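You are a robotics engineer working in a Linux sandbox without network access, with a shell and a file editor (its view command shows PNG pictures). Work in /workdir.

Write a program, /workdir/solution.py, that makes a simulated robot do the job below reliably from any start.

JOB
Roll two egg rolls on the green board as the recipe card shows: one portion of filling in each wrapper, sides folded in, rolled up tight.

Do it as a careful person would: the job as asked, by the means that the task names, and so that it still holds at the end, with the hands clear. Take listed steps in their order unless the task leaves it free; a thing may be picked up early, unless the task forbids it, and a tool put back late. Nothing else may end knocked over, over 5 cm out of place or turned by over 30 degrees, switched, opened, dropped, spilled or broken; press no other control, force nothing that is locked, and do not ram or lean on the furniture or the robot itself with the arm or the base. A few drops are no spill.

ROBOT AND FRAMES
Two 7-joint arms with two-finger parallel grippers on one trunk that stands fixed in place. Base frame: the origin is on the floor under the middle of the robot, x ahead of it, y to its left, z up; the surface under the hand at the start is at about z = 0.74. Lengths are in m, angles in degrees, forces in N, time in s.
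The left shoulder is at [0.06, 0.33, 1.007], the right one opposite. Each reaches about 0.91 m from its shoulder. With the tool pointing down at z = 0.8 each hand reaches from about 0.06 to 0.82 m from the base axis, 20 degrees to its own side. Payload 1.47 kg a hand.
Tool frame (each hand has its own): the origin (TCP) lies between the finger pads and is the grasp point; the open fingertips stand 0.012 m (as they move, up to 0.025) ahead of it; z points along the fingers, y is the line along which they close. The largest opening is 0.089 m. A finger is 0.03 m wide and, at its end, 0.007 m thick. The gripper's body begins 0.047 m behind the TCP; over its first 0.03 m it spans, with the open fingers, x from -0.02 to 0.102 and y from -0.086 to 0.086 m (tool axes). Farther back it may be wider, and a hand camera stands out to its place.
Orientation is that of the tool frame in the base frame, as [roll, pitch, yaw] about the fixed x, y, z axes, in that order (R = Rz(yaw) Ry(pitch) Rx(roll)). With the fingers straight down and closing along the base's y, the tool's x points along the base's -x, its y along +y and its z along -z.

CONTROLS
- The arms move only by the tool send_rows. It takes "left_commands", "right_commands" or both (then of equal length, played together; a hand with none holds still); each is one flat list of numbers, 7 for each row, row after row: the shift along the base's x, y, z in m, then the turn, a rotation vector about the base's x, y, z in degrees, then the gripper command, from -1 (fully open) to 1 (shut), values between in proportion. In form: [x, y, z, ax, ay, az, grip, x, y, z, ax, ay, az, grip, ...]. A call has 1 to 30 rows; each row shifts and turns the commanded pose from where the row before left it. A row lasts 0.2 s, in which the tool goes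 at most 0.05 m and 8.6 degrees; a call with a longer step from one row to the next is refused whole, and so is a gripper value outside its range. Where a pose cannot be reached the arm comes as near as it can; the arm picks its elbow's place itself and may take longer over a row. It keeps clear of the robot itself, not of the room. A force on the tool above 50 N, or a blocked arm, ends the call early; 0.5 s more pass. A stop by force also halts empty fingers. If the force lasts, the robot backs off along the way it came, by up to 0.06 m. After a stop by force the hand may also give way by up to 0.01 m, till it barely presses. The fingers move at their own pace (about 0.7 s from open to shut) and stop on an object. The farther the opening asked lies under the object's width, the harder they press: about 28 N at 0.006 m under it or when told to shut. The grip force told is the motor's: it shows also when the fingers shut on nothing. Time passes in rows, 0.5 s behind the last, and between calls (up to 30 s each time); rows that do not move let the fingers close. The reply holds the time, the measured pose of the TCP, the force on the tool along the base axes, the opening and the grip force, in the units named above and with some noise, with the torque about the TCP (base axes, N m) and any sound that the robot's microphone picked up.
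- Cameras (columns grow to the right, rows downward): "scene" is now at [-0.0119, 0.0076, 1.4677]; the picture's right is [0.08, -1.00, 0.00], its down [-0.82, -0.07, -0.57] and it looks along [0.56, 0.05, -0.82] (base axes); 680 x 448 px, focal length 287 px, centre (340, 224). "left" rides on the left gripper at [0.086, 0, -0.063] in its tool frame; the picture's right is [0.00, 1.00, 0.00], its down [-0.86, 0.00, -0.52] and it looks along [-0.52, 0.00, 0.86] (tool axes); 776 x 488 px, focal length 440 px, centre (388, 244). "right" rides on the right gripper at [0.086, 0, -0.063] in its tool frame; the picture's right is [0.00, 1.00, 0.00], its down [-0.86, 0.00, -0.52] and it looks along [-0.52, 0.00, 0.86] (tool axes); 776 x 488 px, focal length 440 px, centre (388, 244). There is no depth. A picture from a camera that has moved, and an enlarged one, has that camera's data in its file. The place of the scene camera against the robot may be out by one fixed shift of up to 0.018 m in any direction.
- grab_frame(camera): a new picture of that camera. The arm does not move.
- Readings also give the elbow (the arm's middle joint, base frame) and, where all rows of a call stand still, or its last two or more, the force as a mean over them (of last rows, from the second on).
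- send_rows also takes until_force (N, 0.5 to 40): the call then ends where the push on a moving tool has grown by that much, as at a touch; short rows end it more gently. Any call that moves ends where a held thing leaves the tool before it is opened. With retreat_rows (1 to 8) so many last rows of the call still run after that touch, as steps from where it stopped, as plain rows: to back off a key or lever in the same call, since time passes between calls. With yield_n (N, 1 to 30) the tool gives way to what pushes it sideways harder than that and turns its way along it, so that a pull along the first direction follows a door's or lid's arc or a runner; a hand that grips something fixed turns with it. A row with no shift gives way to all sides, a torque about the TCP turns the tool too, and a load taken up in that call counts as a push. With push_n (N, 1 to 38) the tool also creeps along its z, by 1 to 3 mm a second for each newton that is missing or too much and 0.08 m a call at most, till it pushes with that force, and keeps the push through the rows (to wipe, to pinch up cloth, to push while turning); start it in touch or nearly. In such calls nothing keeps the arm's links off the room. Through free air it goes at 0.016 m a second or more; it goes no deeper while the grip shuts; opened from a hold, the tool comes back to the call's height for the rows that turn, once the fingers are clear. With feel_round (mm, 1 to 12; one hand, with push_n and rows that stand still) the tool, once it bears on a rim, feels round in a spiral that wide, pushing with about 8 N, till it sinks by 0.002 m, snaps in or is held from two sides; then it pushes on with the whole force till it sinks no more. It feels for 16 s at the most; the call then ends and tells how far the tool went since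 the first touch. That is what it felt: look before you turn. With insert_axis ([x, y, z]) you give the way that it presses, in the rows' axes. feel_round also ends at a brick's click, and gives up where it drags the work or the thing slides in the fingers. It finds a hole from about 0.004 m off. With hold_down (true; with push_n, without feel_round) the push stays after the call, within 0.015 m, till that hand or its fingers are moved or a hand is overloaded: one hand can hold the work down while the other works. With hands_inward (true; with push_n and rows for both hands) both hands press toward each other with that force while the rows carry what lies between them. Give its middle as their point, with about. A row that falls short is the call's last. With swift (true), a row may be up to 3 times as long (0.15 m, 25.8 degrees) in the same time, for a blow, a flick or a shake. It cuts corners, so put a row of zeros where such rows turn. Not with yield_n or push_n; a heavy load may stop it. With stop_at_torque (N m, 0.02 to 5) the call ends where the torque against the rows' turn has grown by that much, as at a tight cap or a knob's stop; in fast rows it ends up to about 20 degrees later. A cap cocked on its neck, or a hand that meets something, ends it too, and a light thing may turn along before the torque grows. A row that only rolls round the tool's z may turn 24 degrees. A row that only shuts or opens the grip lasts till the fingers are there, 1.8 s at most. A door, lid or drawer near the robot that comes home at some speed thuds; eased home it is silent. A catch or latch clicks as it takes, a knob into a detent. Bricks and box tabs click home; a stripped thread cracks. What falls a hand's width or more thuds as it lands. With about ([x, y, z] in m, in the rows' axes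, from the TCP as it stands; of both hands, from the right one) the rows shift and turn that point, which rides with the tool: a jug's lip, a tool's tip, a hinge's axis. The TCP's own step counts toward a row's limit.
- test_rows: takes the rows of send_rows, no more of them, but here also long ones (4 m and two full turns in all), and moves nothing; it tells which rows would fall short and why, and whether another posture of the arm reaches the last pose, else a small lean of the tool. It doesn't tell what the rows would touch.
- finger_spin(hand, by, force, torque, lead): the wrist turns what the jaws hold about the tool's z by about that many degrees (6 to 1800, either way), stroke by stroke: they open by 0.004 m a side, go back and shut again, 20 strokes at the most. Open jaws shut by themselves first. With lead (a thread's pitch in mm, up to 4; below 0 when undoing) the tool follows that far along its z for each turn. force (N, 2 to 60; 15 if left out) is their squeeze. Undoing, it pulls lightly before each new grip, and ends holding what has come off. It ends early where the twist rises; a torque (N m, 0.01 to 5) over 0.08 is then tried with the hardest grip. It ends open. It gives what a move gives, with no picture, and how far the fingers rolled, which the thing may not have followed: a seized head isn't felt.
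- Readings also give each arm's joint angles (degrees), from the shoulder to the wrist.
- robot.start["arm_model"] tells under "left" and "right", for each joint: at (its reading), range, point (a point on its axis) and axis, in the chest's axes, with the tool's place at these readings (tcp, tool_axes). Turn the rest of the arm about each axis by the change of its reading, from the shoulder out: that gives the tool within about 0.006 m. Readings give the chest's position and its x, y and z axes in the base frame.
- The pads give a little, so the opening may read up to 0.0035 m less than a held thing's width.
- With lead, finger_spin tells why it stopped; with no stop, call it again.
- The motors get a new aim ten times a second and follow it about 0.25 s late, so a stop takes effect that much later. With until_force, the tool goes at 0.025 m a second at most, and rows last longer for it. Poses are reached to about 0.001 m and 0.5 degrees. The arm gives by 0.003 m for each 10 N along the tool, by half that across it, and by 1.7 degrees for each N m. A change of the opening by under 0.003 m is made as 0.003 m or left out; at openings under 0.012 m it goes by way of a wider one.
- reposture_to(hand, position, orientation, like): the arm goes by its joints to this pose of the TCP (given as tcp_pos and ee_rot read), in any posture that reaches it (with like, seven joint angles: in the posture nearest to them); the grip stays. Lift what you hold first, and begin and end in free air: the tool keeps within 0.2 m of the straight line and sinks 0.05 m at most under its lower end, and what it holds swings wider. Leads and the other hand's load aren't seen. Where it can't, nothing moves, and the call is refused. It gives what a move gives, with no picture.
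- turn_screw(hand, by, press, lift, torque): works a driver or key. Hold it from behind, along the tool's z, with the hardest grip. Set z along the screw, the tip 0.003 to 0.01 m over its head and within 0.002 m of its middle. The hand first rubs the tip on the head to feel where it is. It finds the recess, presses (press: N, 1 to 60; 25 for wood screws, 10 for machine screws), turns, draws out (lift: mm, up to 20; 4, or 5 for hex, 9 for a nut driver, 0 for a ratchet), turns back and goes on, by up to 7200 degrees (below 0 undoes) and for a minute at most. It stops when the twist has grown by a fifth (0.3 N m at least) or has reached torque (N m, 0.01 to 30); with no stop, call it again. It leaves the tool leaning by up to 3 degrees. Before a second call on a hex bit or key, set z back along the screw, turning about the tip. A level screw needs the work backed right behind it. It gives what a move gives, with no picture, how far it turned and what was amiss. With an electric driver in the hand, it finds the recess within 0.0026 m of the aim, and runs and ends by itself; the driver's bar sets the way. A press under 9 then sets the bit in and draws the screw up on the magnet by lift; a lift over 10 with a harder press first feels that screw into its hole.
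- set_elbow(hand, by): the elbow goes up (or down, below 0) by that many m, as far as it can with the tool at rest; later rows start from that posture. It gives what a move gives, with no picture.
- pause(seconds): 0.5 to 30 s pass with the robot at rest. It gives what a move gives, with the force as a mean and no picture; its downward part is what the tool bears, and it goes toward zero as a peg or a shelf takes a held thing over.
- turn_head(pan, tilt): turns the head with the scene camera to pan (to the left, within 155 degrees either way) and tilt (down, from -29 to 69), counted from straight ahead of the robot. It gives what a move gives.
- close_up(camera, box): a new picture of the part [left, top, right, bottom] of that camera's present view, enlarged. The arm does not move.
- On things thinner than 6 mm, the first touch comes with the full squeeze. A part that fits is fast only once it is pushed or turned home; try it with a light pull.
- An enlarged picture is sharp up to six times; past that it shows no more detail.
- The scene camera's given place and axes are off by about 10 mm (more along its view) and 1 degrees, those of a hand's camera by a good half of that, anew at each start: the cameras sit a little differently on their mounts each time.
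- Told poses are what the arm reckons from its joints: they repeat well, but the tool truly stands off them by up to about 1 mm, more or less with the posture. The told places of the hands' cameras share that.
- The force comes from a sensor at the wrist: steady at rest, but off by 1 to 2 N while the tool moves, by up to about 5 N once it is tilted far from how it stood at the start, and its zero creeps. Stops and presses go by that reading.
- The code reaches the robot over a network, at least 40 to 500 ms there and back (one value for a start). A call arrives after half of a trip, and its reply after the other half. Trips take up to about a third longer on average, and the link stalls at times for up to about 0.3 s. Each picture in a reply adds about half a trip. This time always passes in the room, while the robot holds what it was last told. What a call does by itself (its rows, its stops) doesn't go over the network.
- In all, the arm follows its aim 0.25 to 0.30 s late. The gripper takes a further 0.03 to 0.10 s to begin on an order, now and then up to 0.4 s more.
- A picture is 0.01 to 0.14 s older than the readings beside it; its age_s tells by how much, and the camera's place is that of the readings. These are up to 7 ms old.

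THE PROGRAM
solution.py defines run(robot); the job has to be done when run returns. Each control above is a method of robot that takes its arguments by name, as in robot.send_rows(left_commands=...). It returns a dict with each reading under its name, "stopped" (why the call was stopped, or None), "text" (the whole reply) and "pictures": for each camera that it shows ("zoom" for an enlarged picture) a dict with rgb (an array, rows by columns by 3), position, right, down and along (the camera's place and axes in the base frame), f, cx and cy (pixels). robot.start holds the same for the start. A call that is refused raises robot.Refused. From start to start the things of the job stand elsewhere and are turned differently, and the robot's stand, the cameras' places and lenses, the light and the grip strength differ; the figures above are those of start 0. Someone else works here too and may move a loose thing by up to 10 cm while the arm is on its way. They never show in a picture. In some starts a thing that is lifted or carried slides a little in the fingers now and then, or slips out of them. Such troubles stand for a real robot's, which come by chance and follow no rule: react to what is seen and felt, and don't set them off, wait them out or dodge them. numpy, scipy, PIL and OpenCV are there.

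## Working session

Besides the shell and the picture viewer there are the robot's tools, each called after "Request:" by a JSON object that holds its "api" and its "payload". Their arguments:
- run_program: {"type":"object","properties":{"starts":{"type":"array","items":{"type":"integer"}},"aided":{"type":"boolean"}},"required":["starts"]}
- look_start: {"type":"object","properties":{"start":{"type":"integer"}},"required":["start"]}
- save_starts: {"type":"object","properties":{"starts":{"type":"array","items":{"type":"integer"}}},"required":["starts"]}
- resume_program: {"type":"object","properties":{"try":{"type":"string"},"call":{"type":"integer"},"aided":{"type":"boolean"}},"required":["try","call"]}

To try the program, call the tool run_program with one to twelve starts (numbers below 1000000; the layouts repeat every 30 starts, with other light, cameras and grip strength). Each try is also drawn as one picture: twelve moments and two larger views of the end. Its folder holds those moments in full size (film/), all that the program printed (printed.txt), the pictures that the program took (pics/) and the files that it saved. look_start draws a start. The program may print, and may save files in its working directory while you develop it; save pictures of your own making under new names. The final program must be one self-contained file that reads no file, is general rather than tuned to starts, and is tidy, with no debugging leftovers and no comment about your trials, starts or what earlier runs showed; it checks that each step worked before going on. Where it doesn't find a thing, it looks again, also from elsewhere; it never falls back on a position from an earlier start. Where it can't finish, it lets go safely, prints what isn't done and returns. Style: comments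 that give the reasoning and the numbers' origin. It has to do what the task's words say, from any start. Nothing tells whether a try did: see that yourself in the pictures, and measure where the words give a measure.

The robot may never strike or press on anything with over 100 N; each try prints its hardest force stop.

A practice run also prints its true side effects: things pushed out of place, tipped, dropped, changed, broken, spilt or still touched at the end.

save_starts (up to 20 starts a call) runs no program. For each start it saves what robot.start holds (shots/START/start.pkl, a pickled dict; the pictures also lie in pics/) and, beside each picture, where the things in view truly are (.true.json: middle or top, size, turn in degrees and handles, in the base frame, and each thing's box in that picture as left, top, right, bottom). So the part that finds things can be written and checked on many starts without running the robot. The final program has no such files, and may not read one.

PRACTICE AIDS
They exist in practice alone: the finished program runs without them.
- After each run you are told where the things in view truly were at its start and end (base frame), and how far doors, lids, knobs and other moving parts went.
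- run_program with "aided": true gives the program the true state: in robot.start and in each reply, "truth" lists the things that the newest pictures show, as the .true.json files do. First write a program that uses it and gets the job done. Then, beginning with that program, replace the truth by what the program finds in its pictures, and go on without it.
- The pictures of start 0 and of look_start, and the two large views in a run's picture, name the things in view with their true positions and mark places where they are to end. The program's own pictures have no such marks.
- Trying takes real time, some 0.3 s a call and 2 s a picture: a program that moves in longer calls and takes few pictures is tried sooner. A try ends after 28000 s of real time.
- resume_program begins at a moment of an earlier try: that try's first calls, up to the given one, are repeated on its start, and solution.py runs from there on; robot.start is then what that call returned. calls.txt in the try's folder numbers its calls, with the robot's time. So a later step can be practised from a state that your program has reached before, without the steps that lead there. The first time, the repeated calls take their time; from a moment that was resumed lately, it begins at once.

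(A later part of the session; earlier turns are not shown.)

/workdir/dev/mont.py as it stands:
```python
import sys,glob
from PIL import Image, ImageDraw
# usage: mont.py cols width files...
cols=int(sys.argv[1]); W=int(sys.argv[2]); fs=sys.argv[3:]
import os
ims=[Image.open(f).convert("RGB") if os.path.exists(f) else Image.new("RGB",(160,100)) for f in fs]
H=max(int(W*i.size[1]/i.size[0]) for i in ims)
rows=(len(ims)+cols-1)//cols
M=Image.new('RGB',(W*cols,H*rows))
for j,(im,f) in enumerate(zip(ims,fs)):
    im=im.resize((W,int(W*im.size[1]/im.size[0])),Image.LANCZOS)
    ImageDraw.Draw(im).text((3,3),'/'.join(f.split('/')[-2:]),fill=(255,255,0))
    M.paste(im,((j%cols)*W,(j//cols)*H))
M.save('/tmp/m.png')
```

```bash
cd /workdir; for s in 7 37 67 97 127 157; do echo $s $(grep pork runs/011_start$s/log.txt | awk '{print $3 $7}'); done; python3 dev/mont.py 9 222 $(for s in 7 37 67 97 127 157; do for f in c0 f2 f3 k0 k2 g0b g0c g1c t; do echo runs/011_start$s/$f.jpg; done; done)
```

```text
7
37
67
97
127
157grep: runs/011_start7/log.txt: No such file or directory
grep: runs/011_start37/log.txt: No such file or directory
grep: runs/011_start67/log.txt: No such file or directory
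grep: runs/011_start97/log.txt: No such file or directory
grep: runs/011_start127/log.txt: No such file or directory
grep: runs/011_start157/log.txt: No such file or directory
```

View /tmp/m.png

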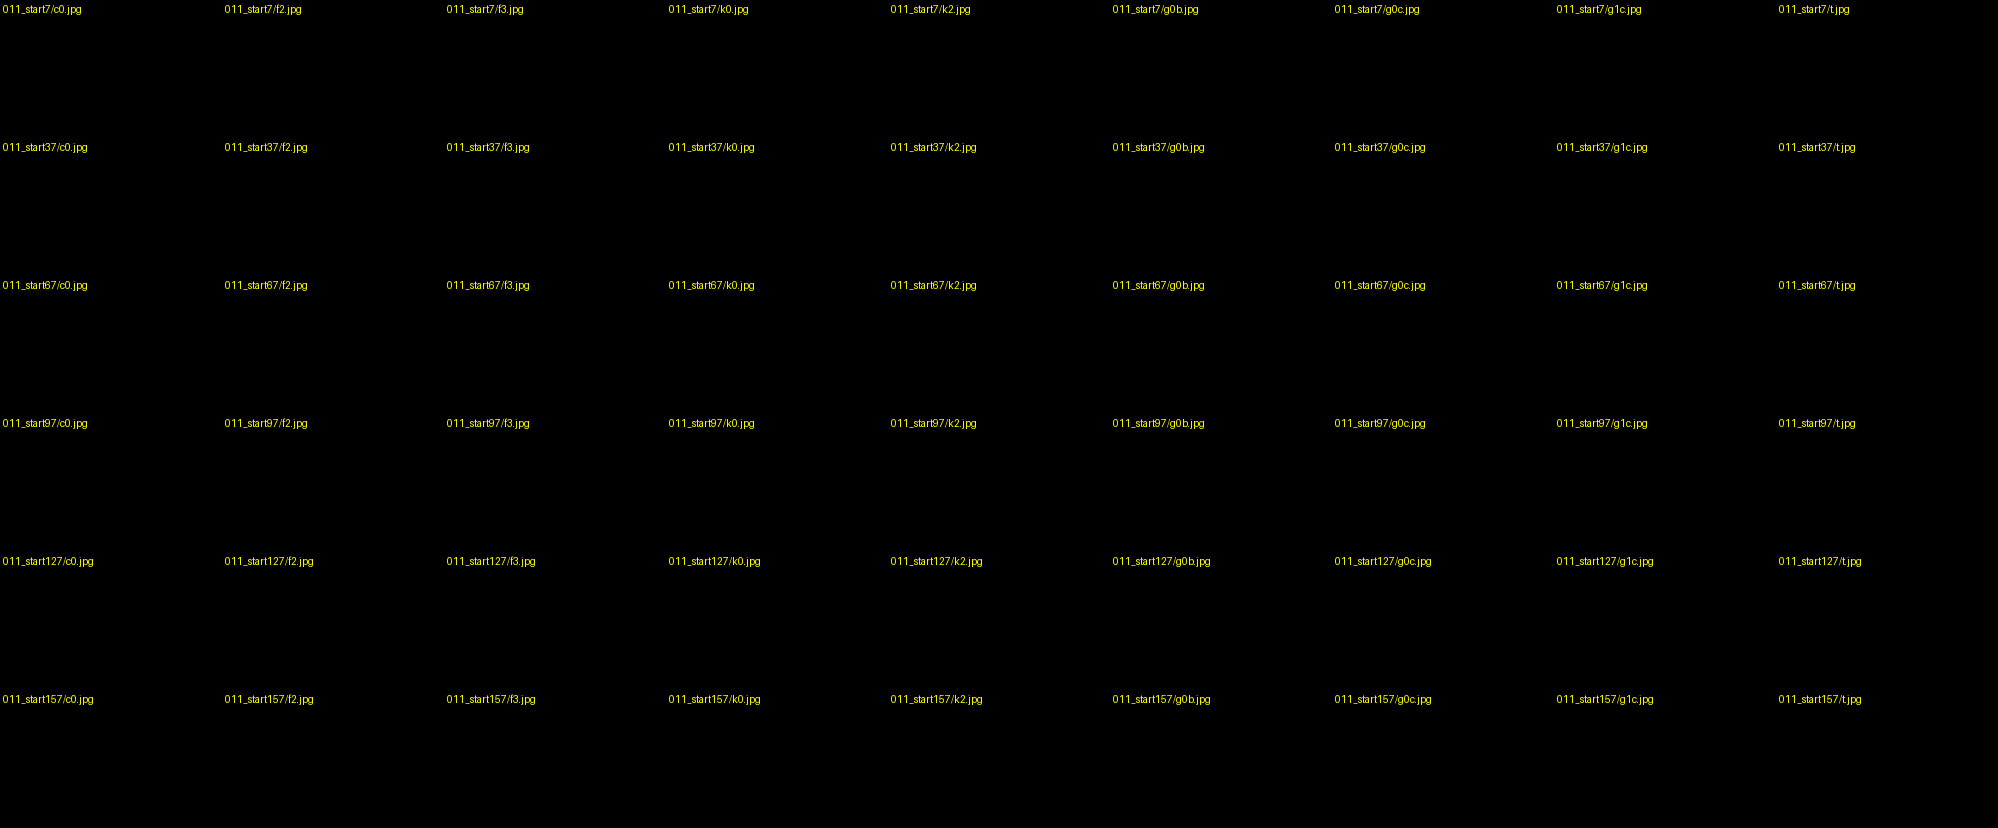

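```bash
cd /workdir; ls -d runs/* | tail -8; ls runs/012_start7; cat dev/lib.py; cat dev/steps.py; cat dev/e8.py; cat dev/mont.py; cat dev/mk.sh mk.sh 2>/dev/null
```

```text
runs/009_start7
runs/010_start7
runs/012_start127
runs/012_start157
runs/012_start37
runs/012_start67
runs/012_start7
runs/012_start97
c0.jpg
calls.txt
f2.jpg
f3.jpg
film
film.png
g0a.jpg
g0b.jpg
g0c.jpg
g1a.jpg
g1b.jpg
g1c.jpg
k0.jpg
k1.jpg
k2.jpg
log.txt
pics
printed.txt
solution.py
t.jpg
import numpy as np, time, cv2
from scipy.spatial.transform import Rotation as Rot

WMAX=0.0889
LOG=open('log.txt','a')
def log(*a,**k): print(*a,file=LOG,flush=True)
def grip_for(w): return float(np.clip(1-2*w/WMAX,-1,1))
def tip_ahead(w):
    y=0.035465-(WMAX-w)/2
    return 0.012+np.sqrt(0.055**2-y*y)-0.042039
DOWN=np.diag([-1.,1.,-1.])
def Rz(a): return Rot.from_euler('z',a,degrees=True).as_matrix()
def Rv(ax,a): return Rot.from_rotvec(np.array(ax,float)/np.linalg.norm(ax)*np.radians(a)).as_matrix()
Z=np.array([0,0,1.])
class Bot:
    def __init__(s,robot):
        s.r=robot; s.last=robot.start; s.w={}; s.n=0
        for h in('left','right'): s.w[h]=s.last[h+'_width']
        s.truth=robot.start.get('truth')
    def take(s,r):
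        if 'left_tcp_pos' in r: s.last=r
        return r
    def pos(s,h): return np.array(s.last[h+'_tcp_pos'])
    def R(s,h): return Rot.from_euler('xyz',s.last[h+'_ee_rot'],degrees=True).as_matrix()
    def force(s,h): return np.array(s.last[h+'_contact_force'])
    def rows(s,h,way,step=0.04,turn=8.0):
        p,R,w=s.pos(h),s.R(h),s.w[h]; out=[]
        for q in way:
            p2=p if q.get('p') is None else np.array(q['p'],float); R2=R if q.get('R') is None else q['R']; w2=q.get('w',w)
            rv=Rot.from_matrix(R2@R.T).as_rotvec(degrees=True)
            n=max(1,q.get('n',1),int(np.ceil(np.linalg.norm(p2-p)/q.get('step',step))),int(np.ceil(np.linalg.norm(rv)/turn)))
            for i in range(n):
                ww=w+(w2-w)*(i+1)/n if q.get('ramp') else w2
                out.append(list((p2-p)/n)+list(rv/n)+[grip_for(ww)])
            p,R,w=p2,R2,w2
        s.w[h]=w
        return out
    def go(s,left=None,right=None,step=0.04,tag='',**kw):
        rows={}
        for h,way in(('left',left),('right',right)):
            if way is not None: rows[h]=s.rows(h,way if isinstance(way,list) else [way],step)
        n=max(len(v) for v in rows.values())
        for h,v in rows.items(): v+= [[0]*6+[v[-1][6]]]*(n-len(v))
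        poses={}
        for h,v in rows.items():
            p,R=s.pos(h),s.R(h); poses[h]=[]
            for row in v:
                p=p+row[:3]; R=Rot.from_rotvec(row[3:6],degrees=True).as_matrix()@R; poses[h].append((p,R))
        i=0; again=0
        while i<n:
            t=time.time()
            r=s.take(s.r.send_rows(**{h+'_commands':[float(x) for row in v[i:i+30] for x in row] for h,v in rows.items()},**kw)); s.n+=1
            for h in rows: log(f"{s.n} [{tag}] t={r['time']} real={time.time()-t:.0f} {h[0]} p={r[h+'_tcp_pos']} rot={r[h+'_ee_rot']} F={r[h+'_contact_force']} w={r[h+'_width']} g={r[h+'_grasp_force']} {(r['stopped'] or '')[:70]}",r.get('sound',''))
            if r['stopped'] and 'left the tool' in r['stopped'] and again<4:
                again+=1
                k=i+int(r['stopped'].split('row ')[1].split()[0])-1
                for h in rows:
                    pre=s.rows(h,[{'p':poses[h][k][0],'R':poses[h][k][1],'w':s.w[h]}],0.05)
                    d=np.sum([x[:6] for x in pre],0); sc=min(1,0.049/max(1e-9,np.linalg.norm(d[:3])),8.5/max(1e-9,np.linalg.norm(d[3:])))
                    rows[h][k]=list(d*sc)+[rows[h][k][6]]
                i=k; continue
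            if r['stopped']: break
            i+=30
        return r
    def mv(s,h,way,**kw): return s.go(**{h:way},**kw)
    def snap(s,cam,box=None):
        r=s.r.grab_frame(camera=cam) if box is None else s.r.close_up(camera=cam,box=[int(b) for b in box])
        s.take(r); s.n+=1
        if 'truth' in r: s.truth=r['truth']
        return r['pictures'][cam if box is None else 'zoom']
    def things(s,name): return [t for t in s.truth if name in t['name']]
    def tell(s):
        for t in s.truth:
            if ('wrapper' in t['name'] and t['lies_open']<1) or ('pork' in t['name'] and t['centre'][2]>0.76): log('   ',t['name'][:8],t['centre'],t.get('own_corners',''),t.get('top_z',''),t.get('lies_open',''),t.get('yaw',''),t.get('tilt',''))
def proj(pic,P):
    d=np.asarray(P,float)-np.array(pic['position'])
    z=d@np.array(pic['along'])
    return np.stack([pic['cx']+pic['f']*(d@np.array(pic['right']))/z,pic['cy']+pic['f']*(d@np.array(pic['down']))/z],-1)
def save(pic,name): cv2.imwrite(name+'.jpg',np.ascontiguousarray(np.array(pic['rgb'],np.uint8)[...,::-1]))
def zoom(b,P,name,half=55):
    c=proj(b.r.start['pictures']['scene'] if 'scene' in b.r.start.get('pictures',{}) else b.scene,P)
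    pic=b.snap('scene',[c[0]-half*1.5,c[1]-half,c[0]+half*1.5,c[1]+half]); save(pic,name); return pic
def look_R(eye,target,up=Z):
    """tool pose such that the hand camera is at eye and looks at target, picture upright"""
    a=np.array(target,float)-eye; a/=np.linalg.norm(a)
    right=np.cross(a,up); right/=np.linalg.norm(right); down=np.cross(a,right)
    C=np.array([[0,1,0],[-0.856,0,-0.517],[-0.517,0,0.856]]).T
    R=np.stack([right,down,a],1)@np.linalg.inv(C)
    R=Rot.from_matrix(R).as_matrix()
    return eye-R@np.array([0.086,0,-0.063]),R
def frame(t):
    c=np.array(t['own_corners']); ctr=c.mean(0)
    u=c[2]-c[1]+c[3]-c[0]; u[2]=0; u/=np.linalg.norm(u); v=np.cross(Z,u)
    return ctr,u,v,np.degrees(np.arctan2(u[1],u[0]))

STARTS={0: [0.4931, 0.205, 0.9958], 1: [0.4453, 0.1265, 0.9787], 2: [0.4435, 0.2418, 0.9878], 3: [0.4993, 0.1914, 0.9932], 4: [0.4452, 0.1258, 1.0454], 5: [0.3911, 0.2472, 1.0635], 6: [0.4123, 0.2101, 1.0615], 7: [0.4286, 0.1758, 1.0337], 8: [0.4529, 0.0947, 1.011], 9: [0.4306, 0.1698, 1.0184], 10: [0.4312, 0.1683, 1.0611], 11: [0.3721, 0.1226, 1.0732], 12: [0.4628, -0.0011, 1.0711], 13: [0.4467, 0.1214, 1.0185], 14: [0.4884, 0.3201, 0.9774]}
def which(robot):
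    p=np.array(robot.start['left_tcp_pos'])
    return min(STARTS,key=lambda k:np.linalg.norm(p-STARTS[k]))
def place_filling(b,f,tp,yaw,h='right'):
    fp=np.array(f['centre']); R=Rz(f['yaw'])@DOWN
    b.mv(h,[{'p':[fp[0],fp[1],0.84],'R':R,'w':0.045},{'p':[fp[0],fp[1],fp[2]+0.016],'step':0.02}],tag='down')
    b.mv(h,[{'w':0.034,'n':1},{'w':0.0263,'n':2}],tag='close')
    R=Rz(yaw-90)@DOWN
    b.mv(h,[{'p':[fp[0],fp[1],0.82],'step':0.02},{'p':[tp[0],tp[1],0.82],'R':R},{'p':[tp[0],tp[1],0.781],'step':0.015}],tag='carry')
    b.mv(h,[{'w':0.045,'n':2},{'p':[tp[0],tp[1],0.85]}],tag='open')

def tcp(t,R,w=0.01): return t-R[:,2]*tip_ahead(w)
def tipof(b,h): return b.pos(h)+b.R(h)[:,2]*tip_ahead(b.last[h+'_width'])
def observer(b,ctr,u,v,yaw):
    R=Rv(u,-42)@Rz(yaw-90)@DOWN
    b.mv('left',[{'p':ctr+v*0.25+Z*0.2},{'R':R,'w':WMAX},{'p':ctr+v*0.21+Z*0.06}],tag='obs')
def side_view(b,P,name,half=0.075):
    if not hasattr(b,'lp'): b.lp=b.snap('left')
    pic=b.lp; c=proj(pic,P); d=(P-np.array(pic['position']))@np.array(pic['along']); r=half*pic['f']/d
    z=b.snap('left',[max(0,c[0]-r),max(0,c[1]-r*0.6),min(776,c[0]+r),min(488,c[1]+r*0.6)])
    z=dict(z); z['rgb']=np.array(z['rgb'])[::-1,::-1]; save(z,name)

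WR={0: [[[0.392, 0.15, 0.753], [0.372, -0.064, 0.753], [0.586, -0.084, 0.753], [0.606, 0.13, 0.753]], [[0.416, 0.399, 0.753], [0.396, 0.185, 0.753], [0.61, 0.165, 0.753], [0.63, 0.379, 0.753]]], 1: [[[0.492, 0.165, 0.753], [0.476, -0.05, 0.753], [0.691, -0.065, 0.753], [0.706, 0.149, 0.753]], [[0.51, 0.414, 0.753], [0.494, 0.2, 0.753], [0.709, 0.184, 0.753], [0.724, 0.399, 0.753]]], 2: [[[0.461, 0.197, 0.753], [0.465, -0.018, 0.753], [0.68, -0.014, 0.753], [0.676, 0.201, 0.753]], [[0.456, 0.447, 0.753], [0.46, 0.232, 0.753], [0.675, 0.236, 0.753], [0.671, 0.451, 0.753]]], 3: [[[0.497, 0.173, 0.753], [0.475, -0.041, 0.753], [0.689, -0.063, 0.753], [0.711, 0.151, 0.753]], [[0.522, 0.422, 0.753], [0.5, 0.208, 0.753], [0.714, 0.186, 0.753], [0.736, 0.4, 0.753]]], 4: [[[0.474, 0.074, 0.753], [0.459, -0.141, 0.753], [0.674, -0.155, 0.753], [0.688, 0.059, 0.753]], [[0.49, 0.323, 0.753], [0.476, 0.109, 0.753], [0.69, 0.094, 0.753], [0.705, 0.309, 0.753]]], 5: [[[0.455, 0.21, 0.753], [0.448, -0.005, 0.753], [0.663, -0.011, 0.753], [0.67, 0.203, 0.753]], [[0.462, 0.46, 0.753], [0.456, 0.245, 0.753], [0.671, 0.238, 0.753], [0.677, 0.453, 0.753]]], 6: [[[0.405, 0.146, 0.753], [0.403, -0.069, 0.753], [0.618, -0.071, 0.753], [0.62, 0.144, 0.753]], [[0.407, 0.396, 0.753], [0.405, 0.181, 0.753], [0.62, 0.179, 0.753], [0.622, 0.394, 0.753]]], 7: [[[0.373, 0.098, 0.753], [0.371, -0.117, 0.753], [0.586, -0.12, 0.753], [0.588, 0.095, 0.753]], [[0.375, 0.348, 0.753], [0.373, 0.133, 0.753], [0.588, 0.13, 0.753], [0.59, 0.345, 0.753]]], 8: [[[0.393, 0.079, 0.753], [0.418, -0.135, 0.753], [0.632, -0.11, 0.753], [0.607, 0.104, 0.753]], [[0.365, 0.327, 0.753], [0.389, 0.114, 0.753], [0.603, 0.139, 0.753], [0.578, 0.352, 0.753]]], 9: [[[0.389, 0.22, 0.753], [0.358, 0.007, 0.753], [0.57, -0.024, 0.753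], [0.602, 0.189, 0.753]], [[0.425, 0.467, 0.753], [0.394, 0.255, 0.753], [0.607, 0.223, 0.753], [0.638, 0.436, 0.753]]], 10: [[[0.28, 0.138, 0.753], [0.263, -0.076, 0.753], [0.477, -0.093, 0.753], [0.494, 0.122, 0.753]], [[0.299, 0.388, 0.753], [0.283, 0.173, 0.753], [0.497, 0.156, 0.753], [0.514, 0.371, 0.753]]], 11: [[[0.424, 0.055, 0.753], [0.447, -0.159, 0.753], [0.661, -0.137, 0.753], [0.638, 0.077, 0.753]], [[0.398, 0.303, 0.753], [0.421, 0.089, 0.753], [0.634, 0.112, 0.753], [0.612, 0.326, 0.753]]], 12: [[[0.314, 0.011, 0.753], [0.312, -0.204, 0.753], [0.527, -0.206, 0.753], [0.529, 0.009, 0.753]], [[0.317, 0.261, 0.753], [0.315, 0.046, 0.753], [0.53, 0.044, 0.753], [0.532, 0.259, 0.753]]], 13: [[[0.296, 0.139, 0.753], [0.332, -0.072, 0.753], [0.544, -0.036, 0.753], [0.507, 0.176, 0.753]], [[0.253, 0.386, 0.753], [0.29, 0.174, 0.753], [0.501, 0.211, 0.753], [0.465, 0.422, 0.753]]], 14: [[[0.324, 0.19, 0.753], [0.338, -0.024, 0.753], [0.552, -0.011, 0.753], [0.539, 0.204, 0.753]], [[0.308, 0.44, 0.753], [0.322, 0.225, 0.753], [0.536, 0.239, 0.753], [0.523, 0.453, 0.753]]]}
def which2(b):
    b.snap('scene')
    c=np.array(b.things('green')[0]['centre'][:2])
    return min(WR,key=lambda k:np.linalg.norm(np.array(WR[k]).reshape(-1,3).mean(0)[:2]-c))
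def observer(b,ctr,u,v,yaw,du=0.0):
    R=Rv(u,-45)@Rz(yaw-90)@DOWN
    p=ctr+v*0.22+u*du
    b.mv('left',[{'p':p+Z*0.22,'w':WMAX}],tag='obs')
    b.take(b.r.reposture_to(hand='left',position=[float(x) for x in p+Z*0.2],orientation=[float(x) for x in Rot.from_matrix(R).as_euler('xyz',degrees=True)])); b.n+=1
    b.mv('left',[{'p':p+Z*0.055,'R':R}],tag='obs')

VAR={0: [298.5, -0.0133, 0.0115, 1.4668], 1: [295.0, -0.0133, 0.014, 1.4672], 2: [269.7, -0.0124, 0.0113, 1.4677], 3: [282.4, -0.0116, 0.0022, 1.4679], 4: [301.3, -0.0112, 0.0026, 1.4682], 5: [353.4, -0.0128, 0.0074, 1.4669], 6: [265.4, -0.0143, -0.0056, 1.4654], 7: [256.7, -0.0122, 0.0093, 1.4677], 8: [327.4, -0.012, 0.0071, 1.4676]}
def variant(robot):
    p=robot.start['pictures']['scene']; q=np.array([p['f']]+list(p['position']))
    return min(VAR,key=lambda k:np.abs((q-VAR[k])*[1,1000,1000,1000]).sum())
def filling(b,near):
    fs=[f for f in b.things('pork') if np.linalg.norm(np.array(f['centre'])-near)<0.15]
    return fs[0] if fs else None
def pinch(b,h,edge,n,R0,din,tilt=2,push=4,dout=0.012,view=None):
    w0=din+dout
    ax=np.cross(n,Z)
    R=Rv(ax,-tilt)@R0
    tip=edge+n*(w0/2-din)
    b.mv(h,[{'p':tcp(tip+Z*0.06,R),'R':R,'w':w0},{'p':tcp(tip+Z*0.006,R),'step':0.02}],tag='near')
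    b.mv(h,{'p':b.pos(h)-Z*0.010,'n':6},until_force=2,tag='touch')
    b.mv(h,{'n':2},push_n=push,tag='press')
    if view: save(b.snap(h),view+'a')
    if view:
        b.mv(h,[{'p':b.pos(h)-n*(0.02)/2,'w':w0-0.02,'n':3,'ramp':1}],push_n=push,tag='sweep'); w0-=0.02
        save(b.snap(h),view+'b')
    b.mv(h,[{'p':b.pos(h)-n*(w0-0.008)/2,'w':0.008,'n':2 if view else 4,'ramp':1},{'w':0.0}],push_n=push,tag='sweep')
    if view: save(b.snap(h),view+'c')
    return R
def side(b,h,ctr,u,v,yaw,s,tag,din=0.022,ua=-0.01,vend=0.02,lean=25):
    n=s*v; ax=np.cross(n,Z); R0=Rz(yaw)@DOWN
    R=pinch(b,h,ctr+u*ua+n*0.1075,n,R0,din)
    t0=tipof(b,h); a0=(t0-ctr)@n
    way=[]
    for k in range(1,11):
        th=np.pi*k/10*0.8
        a=a0+(vend-a0)*(1-np.cos(th))/(1-np.cos(np.pi*.8))
        t=t0+n*(a-a0)+Z*(0.035*np.sin(th))
        Rk=Rv(ax,lean*k/10)@R
        way.append({'p':tcp(t,Rk),'R':Rk})
    b.mv(h,way,tag='arc')
    b.mv(h,[{'w':0.016,'n':2},{'p':b.pos(h)-b.R(h)[:,2]*0.04,'n':3},{'p':ctr+Z*0.11+u*ua,'R':R0}],tag='open')
    b.snap(h); b.tell()
def crease(b,h,ctr,u,v,yaw,us,w=0.07,F=5):
    R0=Rz(yaw)@DOWN
    for a in us:
        t=ctr+u*a
        b.mv(h,[{'p':tcp(t+Z*0.055,R0,w),'R':R0,'w':w},{'p':tcp(t+Z*0.008,R0,w),'step':0.015}],tag='crease')
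        b.mv(h,{'p':b.pos(h)-Z*0.010,'n':6},until_force=F,tag='touch')
        b.mv(h,{'p':b.pos(h)+Z*0.05},tag='up')
def front(b,h,ctr,u,v,yaw,uf,din=0.022,lean=30,endu=0.028,endz=0.016,top=0.045,tilt=5,release=True):
    n=-u; ax=np.cross(n,Z); R0=Rz(yaw-90)@DOWN
    b.mv(h,{'p':ctr-u*0.1+Z*0.11,'R':R0})
    R=pinch(b,h,ctr+n*0.1075,n,R0,din,tilt=tilt,dout=0.008)
    P=ctr+u*(uf+0.0)+Z*0.02
    t0=tipof(b,h); a0=(t0-ctr)@u; a1=uf+endu
    way=[]; thm=np.pi-np.arcsin(endz/top)
    for k in range(1,13):
        th=thm*k/12
        a=a0+(a1-a0)*(1-np.cos(th))/(1-np.cos(thm))
        t=t0+u*(a-a0)+Z*(top*np.sin(th))
        Rk=Rv(ax,lean*k/12)@R
        way.append({'p':tcp(t,Rk),'R':Rk})
    b.mv(h,way,tag='arc'); side_view(b,P,'f2')
    if not release: return
    b.mv(h,[{'w':0.014,'n':2},{'p':b.pos(h)-b.R(h)[:,2]*0.04,'n':3},{'p':ctr+Z*0.11+u*uf,'R':R0}],tag='open')
    side_view(b,P,'f3'); save(b.snap(h),'f4'); b.tell()

def stroke(b,h,ctr,u,v,yaw,ur,d=0.088,F=3,w=0.035,back=0.023,mid=None):
    R0=Rz(yaw)@DOWN
    t=ctr+u*(ur-back)
    b.mv(h,[{'p':tcp(t+Z*0.075,R0,w),'R':R0,'w':w},{'p':tcp(t+Z*0.042,R0,w),'step':0.015}],tag='over')
    b.mv(h,{'p':b.pos(h)-Z*0.028,'n':7},until_force=1.5,tag='touch')
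    if mid:
        b.mv(h,{'p':b.pos(h)+u*d/2,'n':12},push_n=F,tag='roll'); side_view(b,ctr+u*(ur+0.02)+Z*0.02,mid+'a'); b.tell()
        b.mv(h,{'p':b.pos(h)+u*d/2,'n':12},push_n=F,tag='roll'); side_view(b,ctr+u*(ur+0.03)+Z*0.02,mid+'b'); b.tell()
    else: b.mv(h,{'p':b.pos(h)+u*d,'n':24},push_n=F,tag='roll')
    b.mv(h,{'p':b.pos(h)+Z*0.04,'n':4},tag='up')
def tuck(b,h,ctr,u,v,yaw,ur,w0=0.075,w1=0.040,lean=30):
    R0=Rz(yaw-90)@DOWN
    t=ctr+u*(ur-0.024+w0/2)
    b.mv(h,[{'p':tcp(t+Z*0.07,R0,w0),'R':R0,'w':w0},{'p':tcp(t+Z*0.006,R0,w0),'step':0.01}],tag='tuck')
    t=ctr+u*(ur-0.022+w1/2)+Z*0.006
    way=[]
    for k in range(1,7):
        w=w0+(w1-w0)*k/6
        way.append({'p':tcp(ctr+u*(ur-0.024+0.002*k/6+w/2)+Z*0.006,R0,w),'w':w})
    b.mv(h,way,tag='tuck')
    side_view(b,ctr+u*ur+Z*0.02,'k0'); b.tell()
    way=[]
    for k in range(1,7):
        th=np.radians(lean*k/6); R=Rv(v,lean*k/6)@R0
        c=t+u*(0.017*th+0.011*np.sin(th)*0)+Z*((w1/2+0.007)*np.sin(th))
        way.append({'p':tcp(c,R,w1),'R':R})
    b.mv(h,way,tag='turn')
    side_view(b,ctr+u*ur+Z*0.02,'k1'); b.tell()
    b.mv(h,[{'w':w1+0.006,'p':b.pos(h)+Z*0.002},{'p':b.pos(h)-b.R(h)[:,2]*0.04,'n':4},{'p':ctr+Z*0.11+u*ur,'R':R0}],tag='open')
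def run(robot):
    b=Bot(robot); k=variant(robot)
    df,endu,endz,hold,dotuck={0:(.069,.047,.020,0,1),1:(.069,.047,.020,10,0),2:(.057,.062,.020,0,1),3:(.057,.062,.020,0,0),4:(.069,.070,.008,0,1),5:(.0825,.055,.008,0,1)}[k]
    uf=df-0.1075
    W=sorted(b.things('wrapper'),key=lambda t:t['centre'][1])
    F=sorted(b.things('pork'),key=lambda t:t['centre'][0])
    ctr,u,v,yaw=frame(W[0]); h='right'
    b.go(left={'p':[0.35,0.45,1.0]})
    place_filling(b,F[0],ctr+u*uf,yaw)
    side(b,h,ctr,u,v,yaw,-1,'r',ua=uf+0.035)
    ctr=ctr+v*((np.array(sorted(b.things('wrapper'),key=lambda t:t['centre'][1])[0]['own_corners'])[[0,3]].mean(0)-ctr)@v-0.1075)
    side(b,h,ctr,u,v,yaw,1,'s',ua=uf+0.035)
    f=filling(b,ctr); ctr=ctr+v*((np.array(f['centre'])-ctr)@v)
    observer(b,ctr,u,v,yaw)
    crease(b,h,ctr,u,v,yaw,[0.085,uf+0.06,-0.097],w=0.085,F=8)
    b.mv(h,{'p':ctr+Z*0.16-u*0.03}); save(b.snap(h),'c0'); b.tell()
    front(b,h,ctr,u,v,yaw,uf,lean=10,din=0.026,tilt=4.5,endu=endu,endz=endz,top=0.040,release=False); b.tell()
    if hold: robot.pause(seconds=hold); b.n+=1
    b.mv(h,[{'w':0.012,'n':2},{'p':b.pos(h)+Z*0.05+u*0.01,'n':8}],tag='open')
    ur=uf+0.02
    side_view(b,ctr+u*(ur+0.01)+Z*0.02,'f3'); b.tell()
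    def where(ur):
        f=filling(b,ctr)
        return (np.array(f['centre'])-ctr)@u if f else ur
    ur=where(ur)
    if dotuck:
        tuck(b,h,ctr,u,v,yaw,ur)
        side_view(b,ctr+u*(ur+0.01)+Z*0.02,'k2'); b.tell(); ur=where(ur+0.008)
    for i in range(2):
        stroke(b,h,ctr,u,v,yaw,ur,mid='g%d'%i); ur+=0.04
        side_view(b,ctr+u*(ur-0.01)+Z*0.02,'g%dc'%i); b.tell(); ur=where(ur)
    b.mv(h,{'p':ctr+Z*0.14+u*ur}); save(b.snap(h),'t')
import sys,glob
from PIL import Image, ImageDraw
# usage: mont.py cols width files...
cols=int(sys.argv[1]); W=int(sys.argv[2]); fs=sys.argv[3:]
import os
ims=[Image.open(f).convert("RGB") if os.path.exists(f) else Image.new("RGB",(160,100)) for f in fs]
H=max(int(W*i.size[1]/i.size[0]) for i in ims)
rows=(len(ims)+cols-1)//cols
M=Image.new('RGB',(W*cols,H*rows))
for j,(im,f) in enumerate(zip(ims,fs)):
    im=im.resize((W,int(W*im.size[1]/im.size[0])),Image.LANCZOS)
    ImageDraw.Draw(im).text((3,3),'/'.join(f.split('/')[-2:]),fill=(255,255,0))
    M.paste(im,((j%cols)*W,(j//cols)*H))
M.save('/tmp/m.png')
#!/bin/bash
cd /workdir/dev; cat lib.py "$@" > ../solution.py
```

```bash
cd /workdir/runs; python3 ../dev/mont.py 5 400 $(for s in 7 67 127; do for n in f2 f3 k0 k1 k2 g0a g0b g0c g1b t; do echo 012_start$s/$n.jpg; done; done)
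```

```text
(no output)
```

View /tmp/m.png

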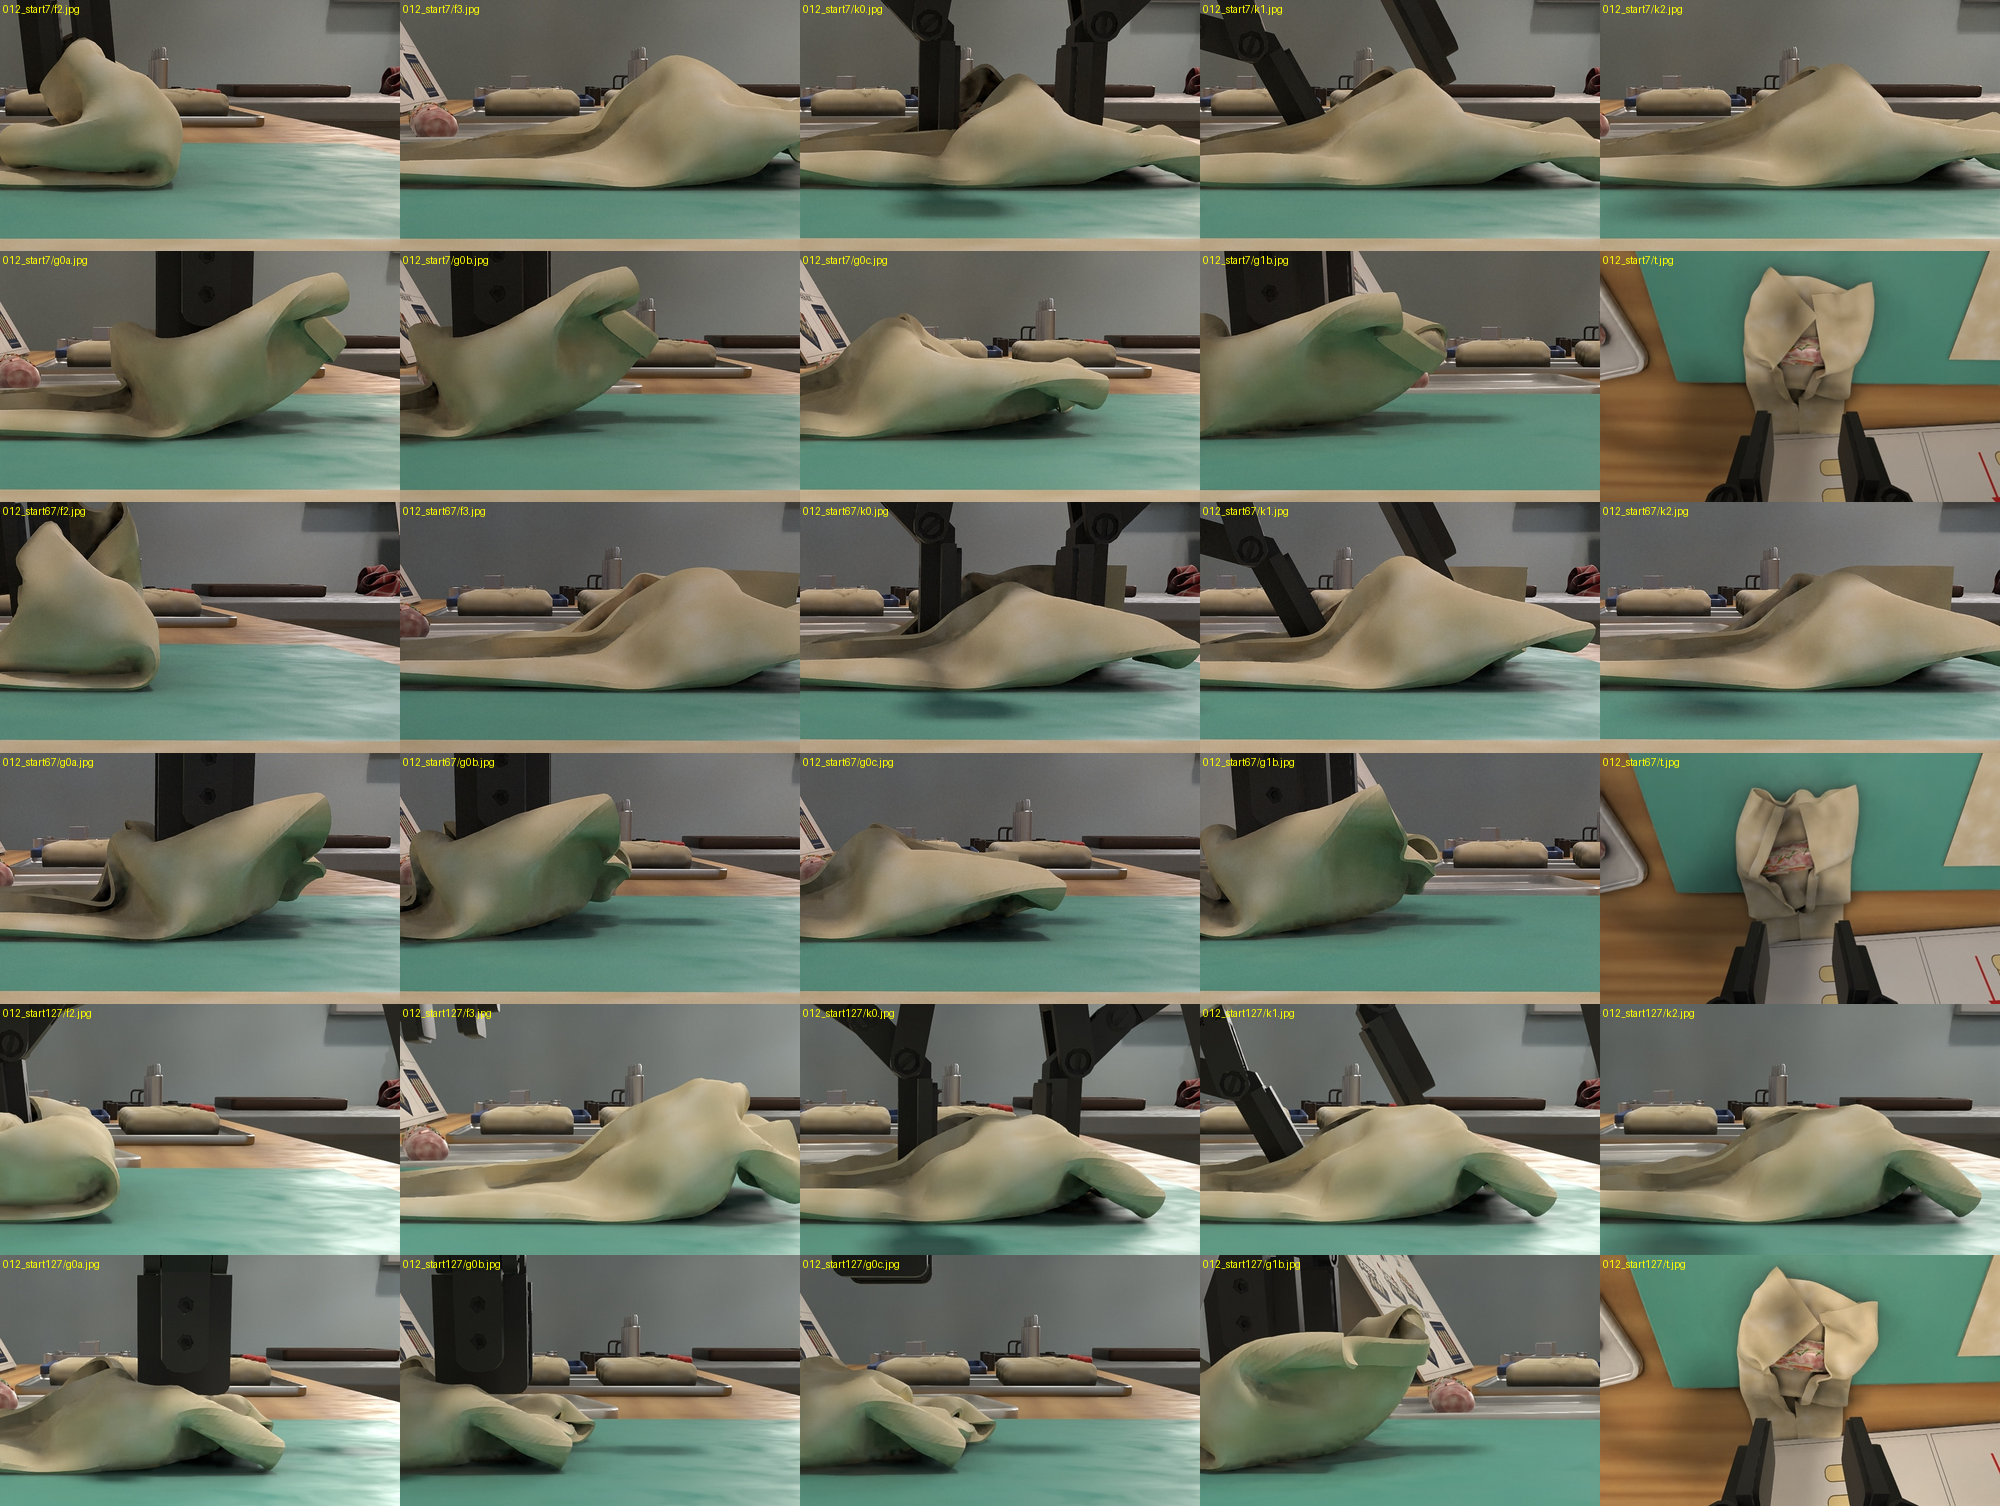

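```bash
cd /workdir/runs; python3 ../dev/mont.py 5 400 $(for s in 37 97 157; do for n in c0 f2 f3 g0a t; do echo 012_start$s/$n.jpg; done; done); grep -v '^[0-9]' 012_start157/log.txt | cut -c1-200 | tail -24
```

```text
    square w [0.48, -0.014, 0.759] [[0.384, -0.006, 0.765], [0.385, -0.009, 0.759], [0.58, -0.018, 0.755], [0.578, -0.026, 0.757]] 0.792 0.53  
    pork fil [0.456, -0.012, 0.765]    -91.0 1
    square w [0.516, -0.013, 0.763] [[0.512, -0.007, 0.77], [0.512, -0.011, 0.77], [0.587, -0.02, 0.764], [0.583, -0.021, 0.767]] 0.79 0.32  
    pork fil [0.479, -0.012, 0.77]    -90.0 83
    square w [0.484, -0.014, 0.761] [[0.391, -0.007, 0.77], [0.394, -0.007, 0.772], [0.583, -0.017, 0.755], [0.579, -0.025, 0.757]] 0.795 0.49  
    pork fil [0.458, -0.013, 0.765]    -89.0 0
    square w [0.484, -0.014, 0.76] [[0.389, -0.006, 0.766], [0.4, -0.003, 0.767], [0.583, -0.017, 0.755], [0.579, -0.025, 0.758]] 0.793 0.49  
    pork fil [0.458, -0.013, 0.765]    -89.0 0
    square w [0.484, -0.014, 0.76] [[0.389, -0.006, 0.766], [0.4, -0.004, 0.767], [0.583, -0.017, 0.755], [0.579, -0.025, 0.758]] 0.793 0.49  
    pork fil [0.458, -0.013, 0.765]    -88.0 0
    square w [0.484, -0.014, 0.76] [[0.389, -0.006, 0.767], [0.4, -0.004, 0.768], [0.583, -0.017, 0.755], [0.579, -0.025, 0.758]] 0.793 0.49  
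    pork fil [0.458, -0.013, 0.765]    -88.0 0
    square w [0.526, -0.014, 0.759] [[0.429, -0.005, 0.763], [0.44, -0.005, 0.767], [0.626, -0.017, 0.754], [0.621, -0.025, 0.757]] 0.784 0.5  
    pork fil [0.502, -0.014, 0.765]    -87.0 1
    square w [0.57, -0.015, 0.758] [[0.474, -0.006, 0.763], [0.484, -0.006, 0.767], [0.669, -0.017, 0.745], [0.665, -0.026, 0.751]] 0.784 0.49  
    pork fil [0.547, -0.015, 0.765]    -88.0 1
    square w [0.57, -0.015, 0.758] [[0.474, -0.007, 0.765], [0.484, -0.007, 0.769], [0.668, -0.016, 0.745], [0.665, -0.026, 0.751]] 0.789 0.49  
    pork fil [0.546, -0.015, 0.765]    -88.0 0
    square w [0.605, -0.015, 0.756] [[0.514, -0.008, 0.76], [0.525, -0.008, 0.762], [0.7, -0.018, 0.743], [0.689, -0.027, 0.746]] 0.791 0.46  
    pork fil [0.59, -0.016, 0.765]    -88.0 1
    square w [0.63, -0.015, 0.756] [[0.554, -0.013, 0.763], [0.566, -0.008, 0.764], [0.701, -0.018, 0.743], [0.69, -0.026, 0.746]] 0.793 0.37  
    pork fil [0.631, -0.017, 0.762]    -87.0 17
    square w [0.628, -0.016, 0.756] [[0.553, -0.012, 0.763], [0.561, -0.012, 0.767], [0.701, -0.018, 0.743], [0.69, -0.026, 0.746]] 0.796 0.38  
    pork fil [0.63, -0.017, 0.763]    -87.0 11
```

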